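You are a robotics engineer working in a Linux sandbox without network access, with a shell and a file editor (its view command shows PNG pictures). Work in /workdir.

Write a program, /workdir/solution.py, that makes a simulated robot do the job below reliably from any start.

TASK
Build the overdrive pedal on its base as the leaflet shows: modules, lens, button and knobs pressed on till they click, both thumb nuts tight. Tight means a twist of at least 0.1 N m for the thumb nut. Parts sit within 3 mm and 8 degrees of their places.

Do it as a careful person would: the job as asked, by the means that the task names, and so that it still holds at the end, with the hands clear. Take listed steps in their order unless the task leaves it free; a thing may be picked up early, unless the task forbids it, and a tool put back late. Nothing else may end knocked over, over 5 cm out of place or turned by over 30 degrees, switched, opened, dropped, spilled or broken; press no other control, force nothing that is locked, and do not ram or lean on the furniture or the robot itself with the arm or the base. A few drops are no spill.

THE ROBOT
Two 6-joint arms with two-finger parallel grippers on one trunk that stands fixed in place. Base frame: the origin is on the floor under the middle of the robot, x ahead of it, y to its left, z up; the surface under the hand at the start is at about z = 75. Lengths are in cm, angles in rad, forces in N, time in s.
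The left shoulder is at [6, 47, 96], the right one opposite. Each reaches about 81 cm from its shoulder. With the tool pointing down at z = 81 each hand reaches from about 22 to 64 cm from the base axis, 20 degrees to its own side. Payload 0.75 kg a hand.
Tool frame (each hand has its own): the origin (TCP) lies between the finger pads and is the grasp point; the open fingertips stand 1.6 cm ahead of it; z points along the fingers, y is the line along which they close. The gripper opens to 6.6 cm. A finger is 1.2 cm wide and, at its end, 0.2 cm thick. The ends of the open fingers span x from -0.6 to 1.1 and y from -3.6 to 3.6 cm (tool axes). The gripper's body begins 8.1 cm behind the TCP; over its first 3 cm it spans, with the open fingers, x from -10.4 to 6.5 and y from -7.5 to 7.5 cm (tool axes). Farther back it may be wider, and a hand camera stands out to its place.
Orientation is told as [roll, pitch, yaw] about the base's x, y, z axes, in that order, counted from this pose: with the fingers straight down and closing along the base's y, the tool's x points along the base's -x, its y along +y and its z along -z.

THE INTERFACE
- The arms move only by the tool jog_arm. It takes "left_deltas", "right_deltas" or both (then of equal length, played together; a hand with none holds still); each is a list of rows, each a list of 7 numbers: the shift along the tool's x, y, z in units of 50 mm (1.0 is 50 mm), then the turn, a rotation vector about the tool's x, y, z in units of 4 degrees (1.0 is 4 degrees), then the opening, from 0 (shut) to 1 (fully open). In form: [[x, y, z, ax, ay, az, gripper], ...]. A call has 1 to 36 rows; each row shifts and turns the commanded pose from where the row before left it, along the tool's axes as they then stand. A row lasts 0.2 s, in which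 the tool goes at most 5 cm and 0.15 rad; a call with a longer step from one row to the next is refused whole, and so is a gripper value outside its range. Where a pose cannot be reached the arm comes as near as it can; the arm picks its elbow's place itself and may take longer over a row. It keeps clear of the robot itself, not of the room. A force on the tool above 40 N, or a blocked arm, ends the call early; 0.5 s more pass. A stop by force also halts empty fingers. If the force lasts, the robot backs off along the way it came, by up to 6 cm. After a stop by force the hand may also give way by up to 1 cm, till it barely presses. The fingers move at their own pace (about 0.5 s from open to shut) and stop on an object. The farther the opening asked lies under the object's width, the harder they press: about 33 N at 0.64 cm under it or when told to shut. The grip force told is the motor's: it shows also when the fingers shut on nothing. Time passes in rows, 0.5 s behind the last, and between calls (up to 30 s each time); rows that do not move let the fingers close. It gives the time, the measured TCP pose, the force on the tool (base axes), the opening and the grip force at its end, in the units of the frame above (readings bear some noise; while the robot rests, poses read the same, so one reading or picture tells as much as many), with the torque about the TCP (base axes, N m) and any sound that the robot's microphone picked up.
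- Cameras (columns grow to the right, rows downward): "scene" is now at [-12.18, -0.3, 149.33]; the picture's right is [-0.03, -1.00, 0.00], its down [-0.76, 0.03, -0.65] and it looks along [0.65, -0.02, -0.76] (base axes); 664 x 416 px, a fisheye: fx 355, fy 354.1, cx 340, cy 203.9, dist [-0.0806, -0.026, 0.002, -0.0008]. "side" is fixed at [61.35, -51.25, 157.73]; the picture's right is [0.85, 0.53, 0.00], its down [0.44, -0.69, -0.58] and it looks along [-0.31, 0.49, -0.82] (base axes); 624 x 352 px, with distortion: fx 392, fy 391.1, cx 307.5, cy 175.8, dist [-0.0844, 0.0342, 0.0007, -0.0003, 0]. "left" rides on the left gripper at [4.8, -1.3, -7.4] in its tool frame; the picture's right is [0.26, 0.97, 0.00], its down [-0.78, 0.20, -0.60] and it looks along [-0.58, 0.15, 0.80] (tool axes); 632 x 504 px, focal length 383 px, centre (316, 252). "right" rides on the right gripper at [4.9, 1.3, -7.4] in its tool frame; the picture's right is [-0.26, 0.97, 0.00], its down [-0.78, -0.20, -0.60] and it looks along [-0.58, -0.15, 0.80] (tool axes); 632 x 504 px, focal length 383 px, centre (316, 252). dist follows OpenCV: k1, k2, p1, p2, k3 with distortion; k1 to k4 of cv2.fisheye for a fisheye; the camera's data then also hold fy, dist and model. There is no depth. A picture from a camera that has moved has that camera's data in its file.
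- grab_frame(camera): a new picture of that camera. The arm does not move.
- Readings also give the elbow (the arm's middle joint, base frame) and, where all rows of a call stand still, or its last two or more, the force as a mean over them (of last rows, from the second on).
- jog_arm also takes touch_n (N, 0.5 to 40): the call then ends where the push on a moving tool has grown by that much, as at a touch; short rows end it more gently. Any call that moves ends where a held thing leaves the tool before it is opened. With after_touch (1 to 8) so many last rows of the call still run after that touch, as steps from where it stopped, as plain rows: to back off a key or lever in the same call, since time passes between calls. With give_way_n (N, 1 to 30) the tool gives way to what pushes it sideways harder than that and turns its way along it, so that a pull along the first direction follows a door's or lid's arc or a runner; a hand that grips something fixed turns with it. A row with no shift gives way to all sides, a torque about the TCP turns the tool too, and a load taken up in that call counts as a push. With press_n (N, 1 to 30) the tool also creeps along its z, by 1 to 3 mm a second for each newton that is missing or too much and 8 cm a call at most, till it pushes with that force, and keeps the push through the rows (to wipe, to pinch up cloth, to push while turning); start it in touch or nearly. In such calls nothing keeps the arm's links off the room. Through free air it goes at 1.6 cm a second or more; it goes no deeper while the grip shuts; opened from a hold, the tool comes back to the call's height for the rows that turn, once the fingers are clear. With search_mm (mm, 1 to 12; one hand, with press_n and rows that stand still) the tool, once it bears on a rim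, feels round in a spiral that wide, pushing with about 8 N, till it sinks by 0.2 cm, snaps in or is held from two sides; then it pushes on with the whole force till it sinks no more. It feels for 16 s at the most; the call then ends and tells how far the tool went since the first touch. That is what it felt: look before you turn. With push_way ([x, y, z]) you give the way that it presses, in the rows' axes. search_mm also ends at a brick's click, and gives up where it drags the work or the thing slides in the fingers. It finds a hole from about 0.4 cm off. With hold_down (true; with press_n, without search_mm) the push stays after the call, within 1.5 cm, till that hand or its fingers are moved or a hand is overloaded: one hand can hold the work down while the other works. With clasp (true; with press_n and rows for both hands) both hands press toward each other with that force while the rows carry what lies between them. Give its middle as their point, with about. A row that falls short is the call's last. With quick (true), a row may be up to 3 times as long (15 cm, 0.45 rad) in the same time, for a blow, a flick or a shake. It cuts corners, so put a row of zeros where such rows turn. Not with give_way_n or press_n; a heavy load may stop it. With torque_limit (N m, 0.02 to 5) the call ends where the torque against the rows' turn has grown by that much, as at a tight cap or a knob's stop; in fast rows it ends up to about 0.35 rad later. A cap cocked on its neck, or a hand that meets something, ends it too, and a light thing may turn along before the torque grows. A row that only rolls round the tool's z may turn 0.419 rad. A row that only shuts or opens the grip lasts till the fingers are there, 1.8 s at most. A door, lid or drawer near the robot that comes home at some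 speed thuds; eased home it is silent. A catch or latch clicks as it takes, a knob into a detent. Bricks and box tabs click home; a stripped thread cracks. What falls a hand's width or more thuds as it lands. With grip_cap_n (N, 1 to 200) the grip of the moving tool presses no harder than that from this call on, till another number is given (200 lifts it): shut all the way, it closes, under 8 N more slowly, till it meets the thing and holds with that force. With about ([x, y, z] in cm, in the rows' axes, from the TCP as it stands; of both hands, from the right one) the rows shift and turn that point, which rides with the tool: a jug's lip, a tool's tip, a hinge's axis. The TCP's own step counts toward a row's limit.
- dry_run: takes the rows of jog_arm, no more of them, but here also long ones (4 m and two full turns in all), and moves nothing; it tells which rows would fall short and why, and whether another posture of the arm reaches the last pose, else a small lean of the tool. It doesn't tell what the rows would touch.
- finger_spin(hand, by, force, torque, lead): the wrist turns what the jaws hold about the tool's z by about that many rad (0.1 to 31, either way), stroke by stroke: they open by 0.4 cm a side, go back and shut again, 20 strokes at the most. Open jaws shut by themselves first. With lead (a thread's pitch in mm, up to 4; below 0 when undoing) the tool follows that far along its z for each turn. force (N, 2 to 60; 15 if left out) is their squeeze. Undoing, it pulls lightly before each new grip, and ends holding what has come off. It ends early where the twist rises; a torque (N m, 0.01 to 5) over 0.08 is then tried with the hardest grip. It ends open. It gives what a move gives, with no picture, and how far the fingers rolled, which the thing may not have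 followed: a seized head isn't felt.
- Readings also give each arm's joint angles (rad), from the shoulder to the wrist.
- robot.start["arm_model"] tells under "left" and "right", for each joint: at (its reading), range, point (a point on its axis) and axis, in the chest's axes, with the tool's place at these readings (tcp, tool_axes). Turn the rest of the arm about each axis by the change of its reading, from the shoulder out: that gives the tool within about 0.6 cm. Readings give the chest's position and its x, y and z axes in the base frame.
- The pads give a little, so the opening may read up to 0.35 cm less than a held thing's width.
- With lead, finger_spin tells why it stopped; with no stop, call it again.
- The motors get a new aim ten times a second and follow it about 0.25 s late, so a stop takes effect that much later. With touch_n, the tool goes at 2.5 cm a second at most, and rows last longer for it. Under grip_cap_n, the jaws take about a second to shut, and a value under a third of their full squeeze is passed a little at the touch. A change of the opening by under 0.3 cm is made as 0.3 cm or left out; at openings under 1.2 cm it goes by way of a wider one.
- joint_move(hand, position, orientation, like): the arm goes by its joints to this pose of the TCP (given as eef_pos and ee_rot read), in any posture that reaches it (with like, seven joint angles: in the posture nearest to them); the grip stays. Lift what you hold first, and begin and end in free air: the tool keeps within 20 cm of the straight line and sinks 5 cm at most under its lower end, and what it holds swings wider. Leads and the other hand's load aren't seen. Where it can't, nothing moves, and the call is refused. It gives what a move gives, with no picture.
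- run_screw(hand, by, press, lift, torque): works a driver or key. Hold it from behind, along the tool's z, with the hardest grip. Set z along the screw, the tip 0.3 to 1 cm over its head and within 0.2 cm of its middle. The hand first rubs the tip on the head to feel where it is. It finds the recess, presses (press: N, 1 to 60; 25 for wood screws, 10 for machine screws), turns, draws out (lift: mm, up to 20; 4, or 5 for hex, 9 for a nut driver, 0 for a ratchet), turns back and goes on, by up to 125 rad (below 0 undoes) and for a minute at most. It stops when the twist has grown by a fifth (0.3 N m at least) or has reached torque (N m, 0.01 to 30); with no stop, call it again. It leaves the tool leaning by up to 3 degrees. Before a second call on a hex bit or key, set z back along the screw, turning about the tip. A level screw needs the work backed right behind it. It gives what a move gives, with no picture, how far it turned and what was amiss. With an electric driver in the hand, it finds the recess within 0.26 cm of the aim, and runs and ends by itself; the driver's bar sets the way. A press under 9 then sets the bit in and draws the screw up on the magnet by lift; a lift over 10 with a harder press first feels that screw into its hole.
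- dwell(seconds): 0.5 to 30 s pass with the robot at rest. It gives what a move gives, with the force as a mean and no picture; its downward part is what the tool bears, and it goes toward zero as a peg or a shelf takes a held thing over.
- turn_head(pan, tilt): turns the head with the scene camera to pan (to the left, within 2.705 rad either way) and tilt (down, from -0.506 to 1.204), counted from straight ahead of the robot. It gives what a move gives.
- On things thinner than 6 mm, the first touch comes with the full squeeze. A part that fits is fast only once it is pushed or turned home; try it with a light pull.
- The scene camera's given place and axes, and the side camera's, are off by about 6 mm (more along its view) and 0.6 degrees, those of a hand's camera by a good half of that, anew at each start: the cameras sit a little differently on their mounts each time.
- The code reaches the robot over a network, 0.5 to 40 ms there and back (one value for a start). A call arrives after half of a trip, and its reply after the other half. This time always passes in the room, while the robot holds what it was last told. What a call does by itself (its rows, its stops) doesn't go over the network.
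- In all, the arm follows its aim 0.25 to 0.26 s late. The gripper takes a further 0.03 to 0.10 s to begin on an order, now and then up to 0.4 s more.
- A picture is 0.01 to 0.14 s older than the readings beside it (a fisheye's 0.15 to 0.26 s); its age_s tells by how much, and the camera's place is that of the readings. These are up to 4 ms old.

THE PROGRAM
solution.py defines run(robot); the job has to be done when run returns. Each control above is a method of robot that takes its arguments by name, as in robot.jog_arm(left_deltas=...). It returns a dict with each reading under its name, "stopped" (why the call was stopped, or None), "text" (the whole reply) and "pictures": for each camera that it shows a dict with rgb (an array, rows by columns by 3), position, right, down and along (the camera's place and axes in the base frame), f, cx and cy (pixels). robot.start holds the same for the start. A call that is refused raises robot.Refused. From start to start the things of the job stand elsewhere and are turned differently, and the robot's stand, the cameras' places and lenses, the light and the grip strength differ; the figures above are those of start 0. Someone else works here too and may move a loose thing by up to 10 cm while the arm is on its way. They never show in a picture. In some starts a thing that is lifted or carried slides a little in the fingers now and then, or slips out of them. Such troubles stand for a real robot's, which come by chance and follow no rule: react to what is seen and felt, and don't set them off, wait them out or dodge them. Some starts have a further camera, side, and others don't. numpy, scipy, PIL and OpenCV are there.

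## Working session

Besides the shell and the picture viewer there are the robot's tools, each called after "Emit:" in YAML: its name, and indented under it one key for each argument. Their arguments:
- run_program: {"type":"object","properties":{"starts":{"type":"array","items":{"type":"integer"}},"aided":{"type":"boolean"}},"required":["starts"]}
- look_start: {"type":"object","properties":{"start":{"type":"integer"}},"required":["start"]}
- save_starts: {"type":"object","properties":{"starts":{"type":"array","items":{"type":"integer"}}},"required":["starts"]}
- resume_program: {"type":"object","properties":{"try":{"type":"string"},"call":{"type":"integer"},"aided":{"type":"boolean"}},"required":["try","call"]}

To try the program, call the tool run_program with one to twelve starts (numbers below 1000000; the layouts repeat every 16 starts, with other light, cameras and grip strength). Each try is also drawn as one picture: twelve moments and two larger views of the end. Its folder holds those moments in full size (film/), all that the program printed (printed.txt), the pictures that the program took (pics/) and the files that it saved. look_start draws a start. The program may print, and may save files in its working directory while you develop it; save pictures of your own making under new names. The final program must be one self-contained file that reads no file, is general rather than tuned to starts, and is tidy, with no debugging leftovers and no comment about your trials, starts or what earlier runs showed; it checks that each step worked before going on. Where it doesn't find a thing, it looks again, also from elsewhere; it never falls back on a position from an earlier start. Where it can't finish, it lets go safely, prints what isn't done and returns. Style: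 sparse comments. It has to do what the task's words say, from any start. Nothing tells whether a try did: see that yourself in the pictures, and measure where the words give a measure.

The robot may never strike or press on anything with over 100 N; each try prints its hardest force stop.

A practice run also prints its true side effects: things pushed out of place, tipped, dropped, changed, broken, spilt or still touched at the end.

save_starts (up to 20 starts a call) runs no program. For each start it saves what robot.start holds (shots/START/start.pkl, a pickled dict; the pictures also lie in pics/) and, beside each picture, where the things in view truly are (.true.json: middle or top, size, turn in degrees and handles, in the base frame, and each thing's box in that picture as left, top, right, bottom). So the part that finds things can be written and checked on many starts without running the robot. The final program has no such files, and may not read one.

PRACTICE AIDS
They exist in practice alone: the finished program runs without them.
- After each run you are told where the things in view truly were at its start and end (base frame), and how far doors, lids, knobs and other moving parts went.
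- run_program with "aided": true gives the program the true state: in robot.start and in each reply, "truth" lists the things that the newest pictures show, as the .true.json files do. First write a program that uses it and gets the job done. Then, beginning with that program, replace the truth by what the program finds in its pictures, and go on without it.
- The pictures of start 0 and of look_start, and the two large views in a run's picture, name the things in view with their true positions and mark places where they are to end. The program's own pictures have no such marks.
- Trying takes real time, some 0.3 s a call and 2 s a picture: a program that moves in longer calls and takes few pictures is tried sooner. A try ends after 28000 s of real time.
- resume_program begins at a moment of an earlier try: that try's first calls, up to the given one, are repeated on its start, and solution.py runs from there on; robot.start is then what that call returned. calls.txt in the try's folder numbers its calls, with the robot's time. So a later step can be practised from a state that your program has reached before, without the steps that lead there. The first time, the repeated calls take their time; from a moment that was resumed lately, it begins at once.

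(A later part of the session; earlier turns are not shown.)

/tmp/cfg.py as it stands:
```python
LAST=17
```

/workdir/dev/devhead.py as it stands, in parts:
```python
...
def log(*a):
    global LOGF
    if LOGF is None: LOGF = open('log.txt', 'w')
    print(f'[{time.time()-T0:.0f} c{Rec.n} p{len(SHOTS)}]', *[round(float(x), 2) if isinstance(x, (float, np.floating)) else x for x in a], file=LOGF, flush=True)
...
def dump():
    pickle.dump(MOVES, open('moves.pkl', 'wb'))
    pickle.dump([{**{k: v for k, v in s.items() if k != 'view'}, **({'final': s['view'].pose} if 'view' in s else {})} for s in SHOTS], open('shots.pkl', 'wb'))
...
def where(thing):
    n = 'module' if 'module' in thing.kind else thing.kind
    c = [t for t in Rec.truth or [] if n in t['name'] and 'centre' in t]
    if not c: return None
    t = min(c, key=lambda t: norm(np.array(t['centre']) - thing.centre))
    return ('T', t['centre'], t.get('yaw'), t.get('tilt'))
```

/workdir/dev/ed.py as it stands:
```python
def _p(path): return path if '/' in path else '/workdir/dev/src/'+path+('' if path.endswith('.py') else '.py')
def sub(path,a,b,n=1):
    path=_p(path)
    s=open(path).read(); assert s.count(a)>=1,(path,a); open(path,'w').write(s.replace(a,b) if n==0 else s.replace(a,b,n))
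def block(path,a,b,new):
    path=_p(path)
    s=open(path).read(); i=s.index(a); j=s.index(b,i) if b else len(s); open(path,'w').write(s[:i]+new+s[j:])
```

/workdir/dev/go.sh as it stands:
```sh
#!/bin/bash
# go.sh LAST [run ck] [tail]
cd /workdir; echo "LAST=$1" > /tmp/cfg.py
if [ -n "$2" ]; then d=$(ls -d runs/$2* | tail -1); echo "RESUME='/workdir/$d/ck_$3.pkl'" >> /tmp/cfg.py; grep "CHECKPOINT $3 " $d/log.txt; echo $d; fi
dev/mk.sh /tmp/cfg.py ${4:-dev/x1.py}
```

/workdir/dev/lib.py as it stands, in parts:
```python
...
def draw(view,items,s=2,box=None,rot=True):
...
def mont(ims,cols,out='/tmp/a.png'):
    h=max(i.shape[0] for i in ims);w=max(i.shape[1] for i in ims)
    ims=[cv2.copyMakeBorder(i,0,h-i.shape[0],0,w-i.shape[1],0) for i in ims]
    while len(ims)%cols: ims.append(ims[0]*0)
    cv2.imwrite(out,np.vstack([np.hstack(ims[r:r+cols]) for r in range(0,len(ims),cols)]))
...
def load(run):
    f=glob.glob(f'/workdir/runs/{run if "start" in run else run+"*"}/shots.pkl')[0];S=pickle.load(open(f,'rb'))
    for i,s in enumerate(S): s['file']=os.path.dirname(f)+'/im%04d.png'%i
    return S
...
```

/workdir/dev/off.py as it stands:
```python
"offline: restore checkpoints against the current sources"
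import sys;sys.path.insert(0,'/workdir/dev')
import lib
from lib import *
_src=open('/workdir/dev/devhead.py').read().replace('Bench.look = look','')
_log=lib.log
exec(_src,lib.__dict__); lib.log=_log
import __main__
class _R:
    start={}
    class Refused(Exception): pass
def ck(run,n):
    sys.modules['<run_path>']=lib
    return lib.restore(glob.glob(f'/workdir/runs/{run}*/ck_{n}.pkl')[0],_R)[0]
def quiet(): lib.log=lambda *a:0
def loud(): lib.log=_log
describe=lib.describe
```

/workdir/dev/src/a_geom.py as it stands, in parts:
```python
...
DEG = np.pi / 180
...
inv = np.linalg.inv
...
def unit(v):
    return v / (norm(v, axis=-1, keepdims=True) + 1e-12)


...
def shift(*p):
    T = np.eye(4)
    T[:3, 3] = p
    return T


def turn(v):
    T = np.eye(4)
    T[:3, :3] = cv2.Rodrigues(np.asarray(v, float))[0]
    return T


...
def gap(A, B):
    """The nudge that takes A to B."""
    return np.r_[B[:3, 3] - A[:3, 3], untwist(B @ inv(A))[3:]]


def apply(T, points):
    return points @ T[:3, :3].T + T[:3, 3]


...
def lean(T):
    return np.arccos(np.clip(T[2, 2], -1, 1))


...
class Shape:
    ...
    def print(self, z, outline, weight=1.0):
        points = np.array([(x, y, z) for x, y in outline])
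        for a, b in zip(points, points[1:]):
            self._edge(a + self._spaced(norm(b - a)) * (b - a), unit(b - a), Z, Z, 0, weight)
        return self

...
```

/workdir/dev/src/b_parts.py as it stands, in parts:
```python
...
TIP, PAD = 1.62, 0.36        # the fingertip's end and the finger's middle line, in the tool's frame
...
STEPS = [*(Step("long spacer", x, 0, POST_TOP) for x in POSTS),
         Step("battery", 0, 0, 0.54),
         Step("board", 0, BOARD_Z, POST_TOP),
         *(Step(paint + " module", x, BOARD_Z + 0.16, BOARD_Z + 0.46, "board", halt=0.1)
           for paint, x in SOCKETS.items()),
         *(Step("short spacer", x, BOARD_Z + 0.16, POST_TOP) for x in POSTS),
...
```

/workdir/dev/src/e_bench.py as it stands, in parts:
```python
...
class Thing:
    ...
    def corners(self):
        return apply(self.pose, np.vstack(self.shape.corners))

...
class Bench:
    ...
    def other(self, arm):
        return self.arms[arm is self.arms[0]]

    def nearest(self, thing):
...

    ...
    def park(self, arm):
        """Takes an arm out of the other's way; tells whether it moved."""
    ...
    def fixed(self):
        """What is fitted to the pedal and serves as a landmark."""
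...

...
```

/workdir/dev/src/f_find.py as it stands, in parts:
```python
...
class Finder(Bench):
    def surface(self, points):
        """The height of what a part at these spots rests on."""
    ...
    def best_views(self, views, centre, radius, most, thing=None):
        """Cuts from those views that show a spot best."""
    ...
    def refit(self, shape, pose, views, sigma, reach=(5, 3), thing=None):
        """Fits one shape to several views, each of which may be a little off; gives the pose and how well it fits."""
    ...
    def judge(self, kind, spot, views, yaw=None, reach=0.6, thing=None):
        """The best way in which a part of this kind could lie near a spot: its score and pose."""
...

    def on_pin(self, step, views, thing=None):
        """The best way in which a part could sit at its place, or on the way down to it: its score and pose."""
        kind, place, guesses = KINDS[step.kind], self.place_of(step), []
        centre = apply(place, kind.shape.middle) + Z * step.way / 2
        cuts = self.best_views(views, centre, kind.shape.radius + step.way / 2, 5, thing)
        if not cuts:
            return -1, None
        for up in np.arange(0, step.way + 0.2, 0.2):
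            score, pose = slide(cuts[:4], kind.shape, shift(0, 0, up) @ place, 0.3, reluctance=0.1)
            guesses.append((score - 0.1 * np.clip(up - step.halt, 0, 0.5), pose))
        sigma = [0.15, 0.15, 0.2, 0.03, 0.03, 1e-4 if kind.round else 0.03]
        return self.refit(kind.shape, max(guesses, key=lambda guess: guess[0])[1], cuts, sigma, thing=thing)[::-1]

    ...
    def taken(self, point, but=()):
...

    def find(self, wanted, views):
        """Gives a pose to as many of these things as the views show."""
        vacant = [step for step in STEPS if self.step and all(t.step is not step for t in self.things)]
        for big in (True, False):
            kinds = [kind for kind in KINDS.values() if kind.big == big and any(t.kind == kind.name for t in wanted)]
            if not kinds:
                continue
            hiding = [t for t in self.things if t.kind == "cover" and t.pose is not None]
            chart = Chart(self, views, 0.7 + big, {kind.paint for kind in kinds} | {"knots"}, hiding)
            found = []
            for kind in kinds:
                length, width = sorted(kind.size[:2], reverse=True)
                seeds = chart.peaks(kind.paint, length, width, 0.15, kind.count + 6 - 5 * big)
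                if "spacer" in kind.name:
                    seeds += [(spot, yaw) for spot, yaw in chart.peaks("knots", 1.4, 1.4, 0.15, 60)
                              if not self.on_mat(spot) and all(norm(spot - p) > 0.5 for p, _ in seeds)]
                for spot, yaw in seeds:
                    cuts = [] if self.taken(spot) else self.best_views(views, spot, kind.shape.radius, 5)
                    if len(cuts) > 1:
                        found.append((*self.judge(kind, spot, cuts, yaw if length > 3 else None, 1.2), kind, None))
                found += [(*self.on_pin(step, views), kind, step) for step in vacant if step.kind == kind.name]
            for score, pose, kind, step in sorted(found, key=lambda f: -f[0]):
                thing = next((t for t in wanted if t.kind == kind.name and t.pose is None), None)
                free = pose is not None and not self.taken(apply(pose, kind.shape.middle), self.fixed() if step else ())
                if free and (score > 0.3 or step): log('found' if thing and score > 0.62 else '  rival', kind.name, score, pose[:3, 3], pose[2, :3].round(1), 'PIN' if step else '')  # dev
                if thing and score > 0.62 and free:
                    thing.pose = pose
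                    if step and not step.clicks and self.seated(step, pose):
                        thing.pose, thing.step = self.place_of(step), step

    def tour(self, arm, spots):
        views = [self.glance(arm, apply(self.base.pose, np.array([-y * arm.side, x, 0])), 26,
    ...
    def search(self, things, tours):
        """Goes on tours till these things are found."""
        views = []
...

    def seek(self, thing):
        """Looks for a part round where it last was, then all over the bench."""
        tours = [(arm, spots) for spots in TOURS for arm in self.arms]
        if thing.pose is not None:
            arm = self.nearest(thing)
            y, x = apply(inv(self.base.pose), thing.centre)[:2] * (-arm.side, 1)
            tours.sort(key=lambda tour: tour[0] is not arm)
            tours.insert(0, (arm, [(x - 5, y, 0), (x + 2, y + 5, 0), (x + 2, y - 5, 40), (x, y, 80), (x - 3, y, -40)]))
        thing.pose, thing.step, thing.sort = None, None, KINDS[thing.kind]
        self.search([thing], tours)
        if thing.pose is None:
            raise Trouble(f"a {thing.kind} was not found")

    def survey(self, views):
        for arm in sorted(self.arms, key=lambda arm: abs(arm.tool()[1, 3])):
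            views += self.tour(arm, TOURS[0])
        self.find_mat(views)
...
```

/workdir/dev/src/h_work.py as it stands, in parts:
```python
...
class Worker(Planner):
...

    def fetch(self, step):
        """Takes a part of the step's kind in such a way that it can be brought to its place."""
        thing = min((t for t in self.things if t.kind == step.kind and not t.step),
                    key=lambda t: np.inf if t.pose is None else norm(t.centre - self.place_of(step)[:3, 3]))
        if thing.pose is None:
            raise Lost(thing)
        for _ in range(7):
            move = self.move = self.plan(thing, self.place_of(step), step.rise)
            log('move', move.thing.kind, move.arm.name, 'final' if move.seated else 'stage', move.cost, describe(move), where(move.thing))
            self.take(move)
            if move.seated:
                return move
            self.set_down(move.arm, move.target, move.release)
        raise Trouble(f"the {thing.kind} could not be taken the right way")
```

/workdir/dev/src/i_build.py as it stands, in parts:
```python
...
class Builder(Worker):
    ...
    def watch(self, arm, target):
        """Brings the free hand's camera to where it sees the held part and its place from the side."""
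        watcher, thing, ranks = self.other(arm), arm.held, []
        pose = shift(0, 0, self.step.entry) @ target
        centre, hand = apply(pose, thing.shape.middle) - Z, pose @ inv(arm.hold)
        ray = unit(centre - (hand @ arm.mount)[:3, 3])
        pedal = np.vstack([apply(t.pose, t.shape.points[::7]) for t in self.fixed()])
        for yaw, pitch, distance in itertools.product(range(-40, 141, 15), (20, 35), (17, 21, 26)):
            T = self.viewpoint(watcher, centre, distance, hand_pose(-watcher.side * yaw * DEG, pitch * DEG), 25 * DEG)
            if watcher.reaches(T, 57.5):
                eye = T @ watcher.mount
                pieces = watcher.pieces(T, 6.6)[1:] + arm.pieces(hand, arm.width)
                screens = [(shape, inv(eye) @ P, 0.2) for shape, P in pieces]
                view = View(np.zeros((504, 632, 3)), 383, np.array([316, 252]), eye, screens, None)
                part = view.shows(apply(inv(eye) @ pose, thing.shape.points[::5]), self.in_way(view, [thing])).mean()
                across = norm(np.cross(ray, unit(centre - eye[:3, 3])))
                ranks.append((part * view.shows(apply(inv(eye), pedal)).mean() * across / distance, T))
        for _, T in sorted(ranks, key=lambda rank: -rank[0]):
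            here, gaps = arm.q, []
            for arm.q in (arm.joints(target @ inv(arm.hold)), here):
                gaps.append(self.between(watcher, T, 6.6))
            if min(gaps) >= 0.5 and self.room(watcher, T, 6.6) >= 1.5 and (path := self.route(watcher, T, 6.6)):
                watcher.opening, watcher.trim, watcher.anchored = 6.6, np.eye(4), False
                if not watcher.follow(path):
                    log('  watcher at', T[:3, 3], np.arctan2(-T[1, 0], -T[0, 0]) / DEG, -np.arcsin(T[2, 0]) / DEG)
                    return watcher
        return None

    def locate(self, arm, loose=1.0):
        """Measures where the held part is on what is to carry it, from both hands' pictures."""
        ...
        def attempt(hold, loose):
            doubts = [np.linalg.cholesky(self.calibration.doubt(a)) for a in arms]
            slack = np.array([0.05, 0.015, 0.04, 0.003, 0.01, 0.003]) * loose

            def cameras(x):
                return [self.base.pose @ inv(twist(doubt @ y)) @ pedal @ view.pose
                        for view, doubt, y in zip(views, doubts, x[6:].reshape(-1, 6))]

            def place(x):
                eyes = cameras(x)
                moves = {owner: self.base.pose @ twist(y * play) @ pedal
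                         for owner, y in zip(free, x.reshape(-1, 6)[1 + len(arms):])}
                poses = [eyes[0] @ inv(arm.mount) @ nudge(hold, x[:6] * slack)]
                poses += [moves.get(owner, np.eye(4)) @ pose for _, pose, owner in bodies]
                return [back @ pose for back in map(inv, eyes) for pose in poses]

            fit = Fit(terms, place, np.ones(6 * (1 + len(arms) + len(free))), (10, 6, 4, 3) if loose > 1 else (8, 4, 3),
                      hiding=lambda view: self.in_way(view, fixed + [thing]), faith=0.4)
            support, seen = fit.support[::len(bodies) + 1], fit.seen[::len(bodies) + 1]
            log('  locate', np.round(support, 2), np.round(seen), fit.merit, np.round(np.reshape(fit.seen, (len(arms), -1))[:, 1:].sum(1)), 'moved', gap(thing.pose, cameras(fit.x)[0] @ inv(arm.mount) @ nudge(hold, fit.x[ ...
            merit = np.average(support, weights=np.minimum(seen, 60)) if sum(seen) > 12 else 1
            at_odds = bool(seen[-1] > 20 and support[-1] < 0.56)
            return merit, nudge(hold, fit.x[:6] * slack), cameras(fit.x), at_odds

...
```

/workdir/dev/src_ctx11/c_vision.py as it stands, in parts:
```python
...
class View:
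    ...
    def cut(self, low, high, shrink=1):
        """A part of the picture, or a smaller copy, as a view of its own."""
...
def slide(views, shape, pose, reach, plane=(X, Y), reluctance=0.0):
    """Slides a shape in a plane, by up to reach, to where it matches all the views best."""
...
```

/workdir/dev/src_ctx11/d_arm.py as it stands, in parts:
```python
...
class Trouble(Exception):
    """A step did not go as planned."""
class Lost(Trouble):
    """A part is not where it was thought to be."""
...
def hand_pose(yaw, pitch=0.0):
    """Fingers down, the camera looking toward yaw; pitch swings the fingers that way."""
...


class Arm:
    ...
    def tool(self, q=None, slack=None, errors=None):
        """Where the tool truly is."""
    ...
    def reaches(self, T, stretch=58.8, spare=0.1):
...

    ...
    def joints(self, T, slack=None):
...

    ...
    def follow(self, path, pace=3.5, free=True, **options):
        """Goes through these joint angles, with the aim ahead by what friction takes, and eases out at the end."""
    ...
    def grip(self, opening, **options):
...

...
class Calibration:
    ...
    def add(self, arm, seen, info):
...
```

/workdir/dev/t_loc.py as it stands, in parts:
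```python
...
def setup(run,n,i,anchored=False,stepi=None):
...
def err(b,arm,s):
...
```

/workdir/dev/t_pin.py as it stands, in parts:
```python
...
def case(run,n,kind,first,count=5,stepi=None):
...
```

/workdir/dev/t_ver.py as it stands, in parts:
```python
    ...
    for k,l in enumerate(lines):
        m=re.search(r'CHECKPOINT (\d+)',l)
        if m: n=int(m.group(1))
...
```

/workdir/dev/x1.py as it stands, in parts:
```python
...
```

```bash
cd /workdir/dev; sed -i 's/seen\[-1\] > 20 and/seen[-1] > 15 and/' src/i_build.py; cat > /tmp/t.py <<'E'
from t_loc import *
import re
# first locate of every insertion whose watcher fit was poor
for f in sorted(glob.glob('/workdir/runs/04[0-4]*/log.txt')):
    n=0;first=False;run=f.split('/')[3]
    for l in open(f):
        m=re.search(r'CHECKPOINT (\d+)',l)
        if m: n=int(m.group(1));bad=False
        if 'TROUBLE' in l: bad=True
        if 'watcher at' in l: first=True
        m=re.search(r'p(\d+)\]\s+locate \[(.*?)\] \[(.*?)\]',l)
        if m and first:
            first=False;s,w=np.array(m.group(2).split(),float),np.array(m.group(3).split(),float)
            if len(s)>1 and w[1]>15 and s[1]<.56 and not bad:
                try:
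                    quiet();b,arm,sh=setup(run,n,int(m.group(1))-2);e0=err(b,arm,sh);L=[];lib.log=lambda *a:L.append(a[1]) if 'locate' in a[0] else 0
                    b.locate(arm,3);print(run,STEPS[n].kind,w,*L,e0.round(1),err(b,arm,sh).round(1))
                except Exception as e: print(run,n,repr(e))
E
PYTHONPATH=.:$PYTHONPATH python /tmp/t.py
```

```text
040_start20 nut [52. 16.] [0.75 0.54] [0.7  0.68] [0.73 0.32] [-0.   0.5 -1.9] [ 0.7  0.  -0.5]
040_start33 battery [211. 117.] [0.38 0.53] [0.38 0.57] [0.42 0.5 ] [0.68 0.61] [0.7 1.6 1.6] [ 0.3 -0.   0. ]
040_start33 nut [56. 27.] [0.76 0.45] [0.61 0.64] [0.8  0.43] [ 0.2  0.4 -4.7] [ 0.4  0.2 -3. ]
040_start35 blue module [42. 22.] [0.81 0.53] [0.82 0.13] [0.73 0.59] [1.5 2.3 3.7] [0.1 0.6 2. ]
040_start38 nut [55. 21.] [0.74 0.55] [0.72 0.58] [0.73 0.41] [ 0.   1.3 -1.9] [ 0.9 -0.1  0. ]
040_start38 knob [80. 35.] [0.63 0.55] [0.61 0.63] [0.61 0.51] [-0.3  1.  -1.7] [ 0.9 -0.6 -1.5]
040_start46 battery [225. 147.] [0.74 0.46] [0.73 0.85] [0.75 0.42] [ 0.6  0.3 -1.6] [-0.   0.2 -0.1]
041_start48 long spacer [45. 17.] [0.77 0.52] [0.73 0.52] [0.79 0.46] [-0.2  0.4 -2.1] [-0.2  0.2 -0.5]
041_start48 nut [54. 21.] [0.74 0.44] [0.65 0.66] [0.72 0.43] [ 0.2  0.4 -2.3] [ 0.7 -0.1 -1.7]
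041_start52 nut [55. 16.] [0.73 0.5 ] [0.68 0.66] [0.73 0.27] [-0.4 -0.7 -2.5] [ 0.3 -0.4 -1.1]
041_start54 knob [85. 19.] [0.76 0.54] [0.74 0.6 ] [0.76 0.47] [-61.5 282.1  74.4] [-59.8 280.6  76.9]
041_start55 nut [57. 26.] [0.7  0.55] [0.67 0.57] [0.74 0.5 ] [ 0.6  0.5 -1.6] [ 0.9 -0.3  0.1]
041_start56 long spacer [45. 22.] [0.87 0.53] [0.83 0.54] [0.86 0.5 ] [-1.9  0.5 -2.1] [-1.4  0.6 -0.4]
041_start59 long spacer [45. 25.] [0.85 0.52] [0.82 0.52] [0.84 0.5 ] [ 0.3  0.1 -0.9] [ 0.3 -0.4  0.3]
041_start59 nut [55. 32.] [0.71 0.55] [0.67 0.58] [0.77 0.45] [ 1.3 -0.1 -1.8] [0.5 0.2 0.2]
041_start59 nut [52. 20.] [0.78 0.53] [0.74 0.58] [0.77 0.53] [-0.8 -1.1 -3. ] [ 0.7 -0.1 -1.4]
041_start61 nut [56. 20.] [0.7  0.55] [0.67 0.58] [0.73 0.23] [ 0.6 -0.6 -0.9] [ 0.2 -0.7 -0.2]
041_start61 nut [55. 16.] [0.71 0.53] [0.68 0.59] [0.74 0.48] [ 0.1  0.3 -1.5] [ 0.4 -0.6  0. ]
041_start63 knob [93. 37.] [0.75 0.55] [0.74 0.59] [0.75 0.5 ] [ 0.6  0.3 -0.8] [ 1.  -0.4 -0.4]
042_start53 long spacer [52. 24.] [0.82 0.54] [0.79 0.56] [0.81 0.53] [ 1.9  1.3 -1.9] [1.5 0.6 0.3]
042_start53 yellow module [42. 16.] [0.69 0.24] [0.74 0.23] [0.52 0.27] [ 0.9 -2.   4.9] [ 0.1 -1.   5.8]
042_start55 nut [62. 20.] [0.7  0.42] [0.63 0.6 ] [0.71 0.25] [ 0.1 -0.6 -2. ] [-0.1 -0.7 -1.3]
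042_start55 nut [56. 25.] [0.71 0.41] [0.68 0.49] [0.73 0.47] [ 0.4  0.8 -1.4] [ 1.4  0.  -0.3]
042_start66 nut [55. 31.] [0.78 0.53] [0.74 0.54] [0.79 0.46] [ 1.1  1.9 -0.1] [1.2 0.4 0. ]
042_start67 button [83. 18.] [0.82 0.3 ] [0.81 0.28] [0.81 0.32] [-0.6 -0.7 -0.2] [-0.3  0.4  3.5]
042_start76 short spacer [41. 24.] [0.73 0.49] [0.8  0.22] [0.69 0.56] [-0.8  0.7  1.8] [ 0.1 -0.5  0.2]
042_start76 nut [54. 17.] [0.76 0.53] [0.74 0.57] [0.74 0.44] [-0.5  0.4 -1.6] [ 0.3 -0.4 -0.1]
043_start83 nut [56. 24.] [0.73 0.51] [0.67 0.58] [0.77 0.48] [ 0.3  0.3 -2.3] [-0.7  0.1 -0.3]
043_start83 nut [52. 17.] [0.72 0.37] [0.68 0.59] [0.74 0.29] [ 1.1 -0.4 -1.4] [ 1.7  0.5 -1.7]
043_start87 nut [56. 25.] [0.7  0.52] [0.68 0.6 ] [0.77 0.48] [ 0.7  1.1 -1. ] [ 0.7 -0.3  0.2]
044_start101 long spacer [45. 18.] [0.86 0.52] [0.82 0.53] [0.85 0.49] [ 3.  -0.3 -1.8] [ 2.6 -0.4 -0.2]
044_start101 battery [204. 119.] [0.75 0.48] [0.69 0.64] [0.75 0.49] [-0.5  2.1 -2.8] [ 0.1 -0.7  0.5]
044_start96 long spacer [50. 17.] [0.77 0.44] [0.75 0.43] [0.78 0.41] [-0.8  0.4 -1.5] [-0.3  0.4 -0.1]
044_start96 battery [228. 116.] [0.26 0.38] [0.25 0.32] [0.22 0.4 ] [0.66 0.79] [-0.6  0.7  7.9] [-0.5 -0.5  0.1]
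044_start99 long spacer [46. 25.] [0.89 0.51] [0.85 0.52] [0.89 0.48] [ 0.7  0.  -1.3] [ 1.1 -0.3  0.4]
```

```bash
cd /workdir/dev; cat > /tmp/e.py <<'E'
from ed import *
sub('f_find','''    def on_pin(self''','''    def tumbled(self, kind, spot, views, yaw):
        """The same for a big part that may have fallen and lie at any slant."""
        shape, small, guesses = kind.shape, [view.cut((0, 0), view.size, 2) for view in views[:4]], []
        for a, roll, up in itertools.product((yaw, yaw + np.pi), np.arange(0, 360, 20) * DEG, (0, 1.2, 2.4, 3.6)):
            R = turn(Z * a) @ turn(X * roll)
            height = self.surface(spot) + up - 0.3 - apply(R, shape.points)[:, 2].min()
            pose = shift(*spot[:2] - apply(R, shape.corners[0].mean(0))[:2], height) @ R
            guesses.append(slide(small, shape, pose, 3))
        fits = []
        for _, pose in sorted(guesses, key=lambda guess: -guess[0])[:8]:
            for cuts, reach in ((small, (10, 6, 4)), (views, (8, 5, 3))):
                pose, score = self.refit(shape, pose, cuts, [1, 1, 1, 0.2, 0.2, 0.2], reach)
            log('   tumble', _, score, pose[:3, 3], pose[:3, 2], pose[:3, 0])
            fits.append((score, pose))
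        return max(fits, key=lambda fit: fit[0])

    def on_pin(self''')
block('f_find','''                for spot, yaw in seeds:''','''                if free and (score''','''                found += [(*self.on_pin(step, views), kind, step) for step in vacant if step.kind == kind.name]
                for spot, yaw in seeds:
                    cuts = self.best_views(views, spot, kind.shape.radius, 5) if big or not self.taken(spot) else []
                    if len(cuts) > 1:
                        found.append((*self.judge(kind, spot, cuts, yaw if length > 3 else None, 1.2), kind, None))
                        if big and vacant and all(f[0] < 0.8 for f in found):
                            found.append((*self.tumbled(kind, spot, cuts, yaw), kind, None))
            for score, pose, kind, step in sorted(found, key=lambda f: -f[0]):
                thing = next((t for t in wanted if t.kind == kind.name and t.pose is None), None)
                free = score > 0 and (big or not self.taken(apply(pose, kind.shape.middle), self.fixed() * bool(step)))
''')
E
PYTHONPATH=.:$PYTHONPATH python /tmp/e.py; cat > /tmp/t.py <<'E'
from t_pin import *
ims=[]
for r,p in ((92,103),(98,94)):
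    b,V,t=case(f'044_start{r}',3,'board',p)
    if t.pose is not None: ims+=[draw(v,[(t.shape,inv(v.pose)@t.pose)],.8) for v in V[:3]]
mont(ims,3)
E
PYTHONPATH=.:$PYTHONPATH python /tmp/t.py
```

```text
== 044_start92 board 1
   tumble 0.61 0.73 [51.64  9.46 78.4 ] [ 0.95  0.   -0.32] [-0.  1.  0.]
   tumble 0.6 0.81 [51.65  9.47 78.38] [ 0.95  0.   -0.32] [ 0. -1. -0.]
   tumble 0.56 0.63 [51.55  9.52 78.18] [ 0.91 -0.01 -0.41] [ 0.01  1.   -0.01]
   tumble 0.55 0.62 [51.54  9.51 78.25] [ 0.91 -0.01 -0.41] [-0.01 -1.    0.  ]
   tumble 0.5 0.81 [51.65  9.47 78.38] [ 0.95  0.   -0.32] [ 0. -1. -0.]
   tumble 0.49 0.73 [51.64  9.46 78.39] [ 0.95  0.   -0.32] [-0.  1.  0.]
   tumble 0.47 0.81 [51.65  9.47 78.38] [ 0.95  0.   -0.32] [ 0. -1. -0.]
   tumble 0.47 0.74 [51.64  9.46 78.39] [ 0.95  0.   -0.32] [-0.  1.  0.]
found board 0.81 [51.65  9.47 78.38] [-0.  -0.9 -0.3] 
  rival board 0.17 [47.59  9.97 78.15] [ 0. -0.  1.] PIN
   step None 21 s
== 044_start98 board 1
   tumble 0.53 0.72 [44.13  0.85 79.19] [-0.42 -0.06 -0.9 ] [ 0.05 -1.    0.04]
   tumble 0.53 0.69 [44.14  0.84 79.17] [-0.42 -0.06 -0.9 ] [-0.05  1.   -0.04]
   tumble 0.44 0.53 [44.24  0.7  77.26] [ 0.69  0.   -0.72] [ 0.05 -1.    0.05]
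   tumble 0.44 0.51 [44.18  0.74 77.46] [ 0.7   0.01 -0.71] [-0.05  1.   -0.04]
   tumble 0.44 0.72 [44.13  0.85 79.19] [-0.42 -0.06 -0.9 ] [ 0.05 -1.    0.04]
   tumble 0.44 0.69 [44.14  0.84 79.16] [-0.42 -0.06 -0.9 ] [-0.05  1.   -0.04]
   tumble 0.4 0.5 [44.07  0.83 77.8 ] [ 0.72  0.01 -0.7 ] [ 0.05 -1.    0.04]
   tumble 0.4 0.5 [44.07  0.82 77.8 ] [ 0.72  0.01 -0.7 ] [-0.05  1.   -0.04]
found board 0.72 [44.13  0.85 79.19] [ 0.   0.4 -0.9] 
  rival board 0.19 [47.04 -0.15 78.24] [ 0. -0.  1.] PIN
   step None 25 s
```

View /tmp/a.png

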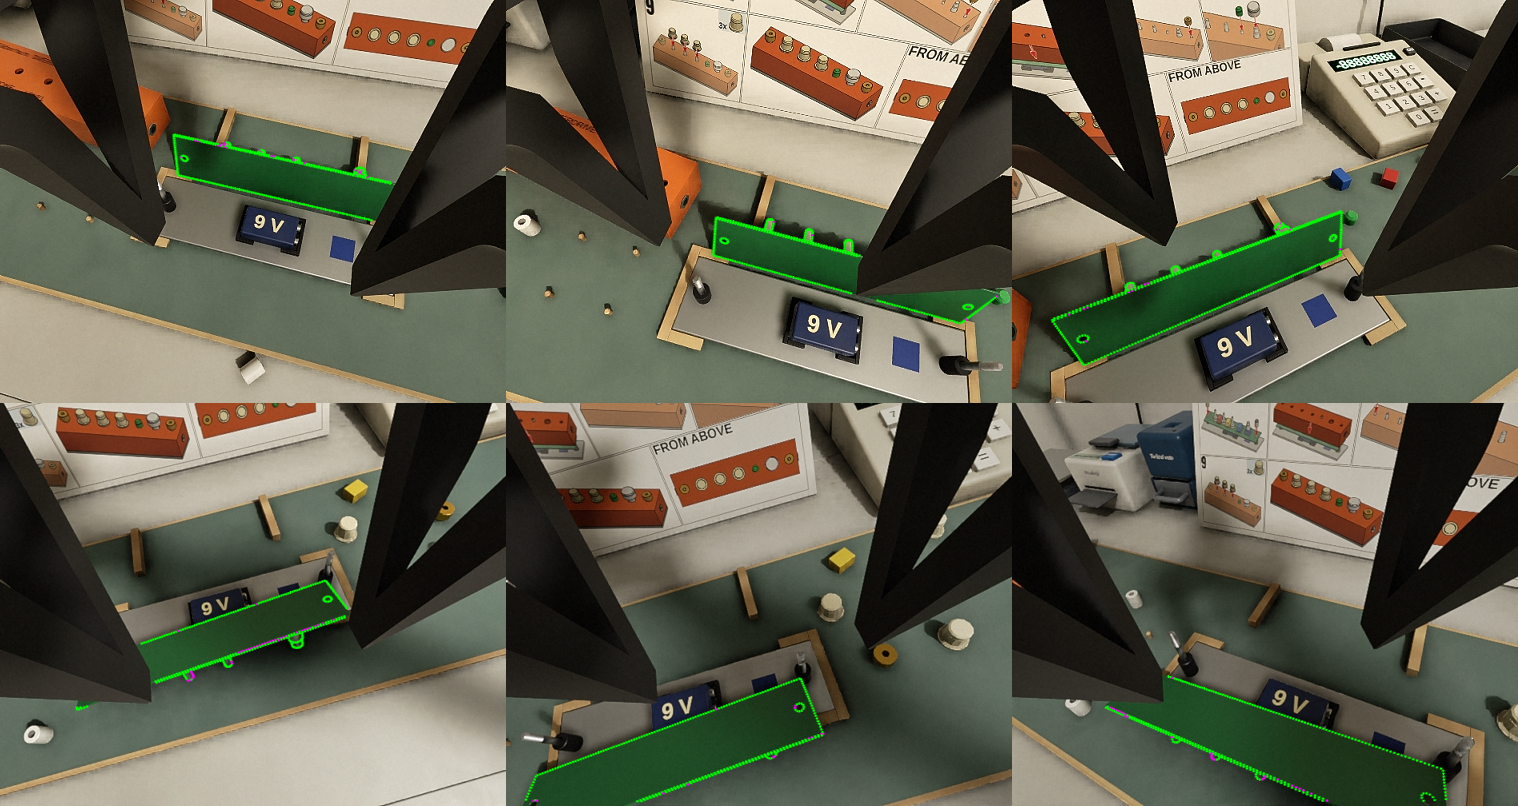

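```bash
cd /workdir/dev; cat > /tmp/e.py <<'E'
from ed import *
sub('h_work','''    def fetch(self, step):''','''    def tip_over(self, thing):
        """Pushes a big part that lies on its side back over its lower edge, with the shut fingertips."""
        arm, (_, half, top), side = self.nearest(thing), thing.shape.high[0], np.sign(thing.pose[2, 1])
        hinge, tip = thing.pose @ shift(0, -side * half, 0), np.array([2.5, side * (2 * half - 0.9), top + 1.1])
        arc = [apply(hinge @ turn(-X * side * a), tip) for a in np.linspace(0, lean(thing.pose) - 35 * DEG, 7)]
        ways = []
        for yaw, pitch in itertools.product(np.arange(-180, 180, 30) * DEG, np.array([0, 15, 30, 45]) * DEG):
            poses = [shift(*p) @ hand_pose(yaw, pitch) @ shift(-PAD, 0, -TIP) for p in arc]
            poses = [poses[0] @ shift(0, 0, -3), *poses, shift(0, 0, 4) @ poses[-1]]
            if all(arm.reaches(T) for T in poses):
                room = min(self.room(arm, T, 0, skip=[thing] * (i > 1), limit=0.6) for i, T in enumerate(poses))
                ways.append((room - 0.1 * pitch, poses))
        room, poses = max(ways, key=lambda way: way[0], default=(0, None))
        log('tip over', arm.name, room, lean(thing.pose) / DEG, poses and poses[1], where(thing))
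        if room <= 0:
            raise Trouble(f"the {thing.kind} lies on its back")
        self.park(self.other(arm))
        self.travel(arm, poses[0], 0)
        arm.follow([arm.joints(T) for T in poses[1:]], 0.5, free=False)

    def fetch(self, step):''')
sub('h_work','''        if thing.pose is None:
            raise Lost(thing)
''','''        if thing.pose is None:
            raise Lost(thing)
        if thing.sort.big and lean(thing.pose) > 60 * DEG:
            self.tip_over(thing)
            raise Lost(thing)
''')
E
PYTHONPATH=.:$PYTHONPATH python /tmp/e.py; cat > /tmp/t.py <<'E'
from t_pin import *
lib.where=lambda t:0
for r,p in ((92,103),(98,94)):
    quiet();b,V,t=case(f'044_start{r}',3,'board',p);loud()
    try: b.tip_over(t)
    except Exception as e: print(repr(e))
E
PYTHONPATH=.:$PYTHONPATH python /tmp/t.py
cat x1.py > x8.py; cat >> x8.py <<'E'
import random, zlib
_travel, DROPPED, RNG = Bench.travel, set(), random.Random()
def travel(self, arm, T, opening=None):
    if arm.held and arm.held.kind == BIG and not DROPPED:
        DROPPED.add(0); RNG.seed(zlib.crc32(os.getcwd().encode())); thing = arm.held
        way = gap(T, arm.tool())[:3] * (1, 1, 0); d = RNG.uniform(*SPAN)
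        _travel(self, arm, shift(*unit(way) * d + Z * 0.3) @ T)
        log('INJECT drop', thing.kind, d, thing.centre)
        arm.held = None; arm.grip(min(arm.width + 1.2, 6.6)); arm.grip(0)
        raise Lost(thing)
    return _travel(self, arm, T, opening)
Bench.travel = travel
BIG, SPAN = 'board', (0.3, 6)
E
cd ..; dev/go.sh 4 "" "" dev/x8.py
```

```text
== 044_start92 board 1
   step None 22 s
tip over left -0.21 108.52 [[-0.    1.    0.   53.29]
 [ 0.87  0.   -0.5   7.47]
 [-0.5   0.   -0.87 80.88]
 [ 0.    0.    0.    1.  ]] 0
Trouble('the board lies on its back')
== 044_start98 board 1
   step None 25 s
tip over left -0.27 154.61 [[-0.71  0.    0.71 41.57]
 [ 0.    1.    0.   -1.76]
 [-0.71  0.   -0.71 80.14]
 [ 0.    0.    0.    1.  ]] 0
Trouble('the board lies on its back')
2430 solution.py
```

```bash
cd /workdir/dev; cat > /tmp/t.py <<'E'
from t_pin import *
lib.where=lambda t:0
for r,p in ((92,103),(98,94)):
    quiet();b,V,thing=case(f'044_start{r}',3,'board',p);loud()
    pickle.dump(thing.pose,open(f'/tmp/p{r}.pkl','wb'))
    self=b
    arm, (_, half, top), side = self.nearest(thing), thing.shape.high[0], np.sign(thing.pose[2, 1])
    hinge, tip = thing.pose @ shift(0, -side * half, 0), np.array([2.5, side * (2 * half - 0.9), top + 1.1])
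    arc = [apply(hinge @ turn(-X * side * a), tip) for a in np.linspace(0, lean(thing.pose) - 35 * DEG, 7)]
    print(np.array(arc))
    for yaw, pitch in itertools.product(np.arange(-180, 180, 30) * DEG, np.array([0, 15, 30, 45]) * DEG):
            poses = [shift(*p) @ hand_pose(yaw, pitch) @ shift(-PAD, 0, -TIP) for p in arc]
            poses = [poses[0] @ shift(0, 0, -3), *poses, shift(0, 0, 4) @ poses[-1]]
            if all(arm.reaches(T) for T in poses):
                print(round(yaw/DEG),round(pitch/DEG),np.array([self.room(arm, T, 0, skip=[thing] * (i > 1), limit=0.6) for i, T in enumerate(poses)]).round(1),round(self.room(arm,poses[1],0,skip=[thing]),1))
E
PYTHONPATH=.:$PYTHONPATH python /tmp/t.py
```

```text
== 044_start92 board 1
   step None 22 s
[[53.29  6.97 79.29]
 [52.58  6.97 79.73]
 [51.8   6.97 80.  ]
 [50.97  6.97 80.1 ]
 [50.15  6.97 80.02]
 [49.35  6.96 79.76]
 [48.64  6.96 79.35]]
-90 30 [ 0.6 -0.2  0.6  0.6  0.6  0.6  0.6  0.6  0.6] 1.5
-90 45 [ 0.6 -0.3  0.6  0.6  0.6  0.6  0.6  0.6  0.6] 1.5
-60 15 [ 0.6 -0.3  0.6  0.6  0.6  0.6  0.6  0.6  0.6] 1.5
-60 30 [ 0.6 -0.3  0.6  0.6  0.6  0.6  0.6  0.6  0.6] 1.5
-30 15 [ 0.6 -0.2  0.6  0.6  0.6  0.6  0.6  0.6  0.6] 1.5
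-30 30 [ 0.6 -0.3  0.6  0.6  0.6  0.6  0.6  0.6  0.6] 1.5
0 15 [ 0.6 -0.2  0.6  0.6  0.6  0.6  0.6  0.6  0.6] 1.5
0 30 [ 0.6 -0.3  0.6  0.6  0.6  0.6  0.6  0.6  0.6] 1.5
0 45 [ 0.6 -0.3  0.6  0.6  0.6  0.6  0.6  0.6  0.6] 1.5
30 45 [ 0.6 -0.2  0.6  0.6  0.6  0.6  0.6  0.6  0.6] 1.1
== 044_start98 board 1
   step None 25 s
[[42.47 -1.76 78.74]
 [42.84 -1.69 80.03]
 [43.64 -1.61 81.12]
 [44.75 -1.52 81.86]
 [46.06 -1.44 82.19]
 [47.39 -1.38 82.04]
 [48.6  -1.34 81.45]]
-90 30 [ 0.6 -0.3  0.6  0.6  0.6  0.6  0.6  0.6  0.6] 1.5
-90 45 [ 0.3 -0.3  0.6  0.6  0.6  0.6  0.6  0.6  0.6] 1.5
-60 30 [ 0.6 -0.3  0.6  0.6  0.6  0.6  0.6  0.6  0.6] 1.5
-30 30 [ 0.6 -0.3  0.6  0.6  0.6  0.6  0.6  0.6  0.6] 1.5
-30 45 [ 0.6 -0.3  0.6  0.6  0.6  0.6  0.6  0.6  0.6] 1.5
0 30 [ 0.6 -0.2  0.6  0.6  0.6  0.6  0.6  0.6  0.6] 1.5
0 45 [ 0.6 -0.2  0.6  0.6  0.6  0.6  0.6  0.6  0.6] 1.5
```

```bash
cd /workdir/dev; sed -i 's/top + 1.1\])/top + 1.9])/; s/lean(thing.pose) - 35 \* DEG, 7/lean(thing.pose) - 28 * DEG, 7/' src/h_work.py; cat > /tmp/t.py <<'E'
from t_pin import *
lib.where=lambda t:0
for r,p in ((92,103),(98,94)):
    b=ck(f'044_start{r}',3);t=next(t for t in b.things if t.kind=='board');t.pose=pickle.load(open(f'/tmp/p{r}.pkl','rb'))
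    try: b.tip_over(t)
    except Exception as e: print(repr(e))
E
PYTHONPATH=.:$PYTHONPATH python /tmp/t.py; cd ..; dev/go.sh 4 "" "" dev/x8.py
```

```text
tip over left 0.25 108.52 [[-0.    1.    0.   54.05]
 [ 0.87  0.   -0.5   7.47]
 [-0.5   0.   -0.87 80.62]
 [ 0.    0.    0.    1.  ]] 0
AttributeError("type object '_R' has no attribute 'jog_arm'")
tip over left 0.3 154.61 [[-0.71  0.    0.71 41.23]
 [ 0.    1.    0.   -1.81]
 [-0.71  0.   -0.71 79.42]
 [ 0.    0.    0.    1.  ]] 0
AttributeError("type object '_R' has no attribute 'jog_arm'")
2430 solution.py
```

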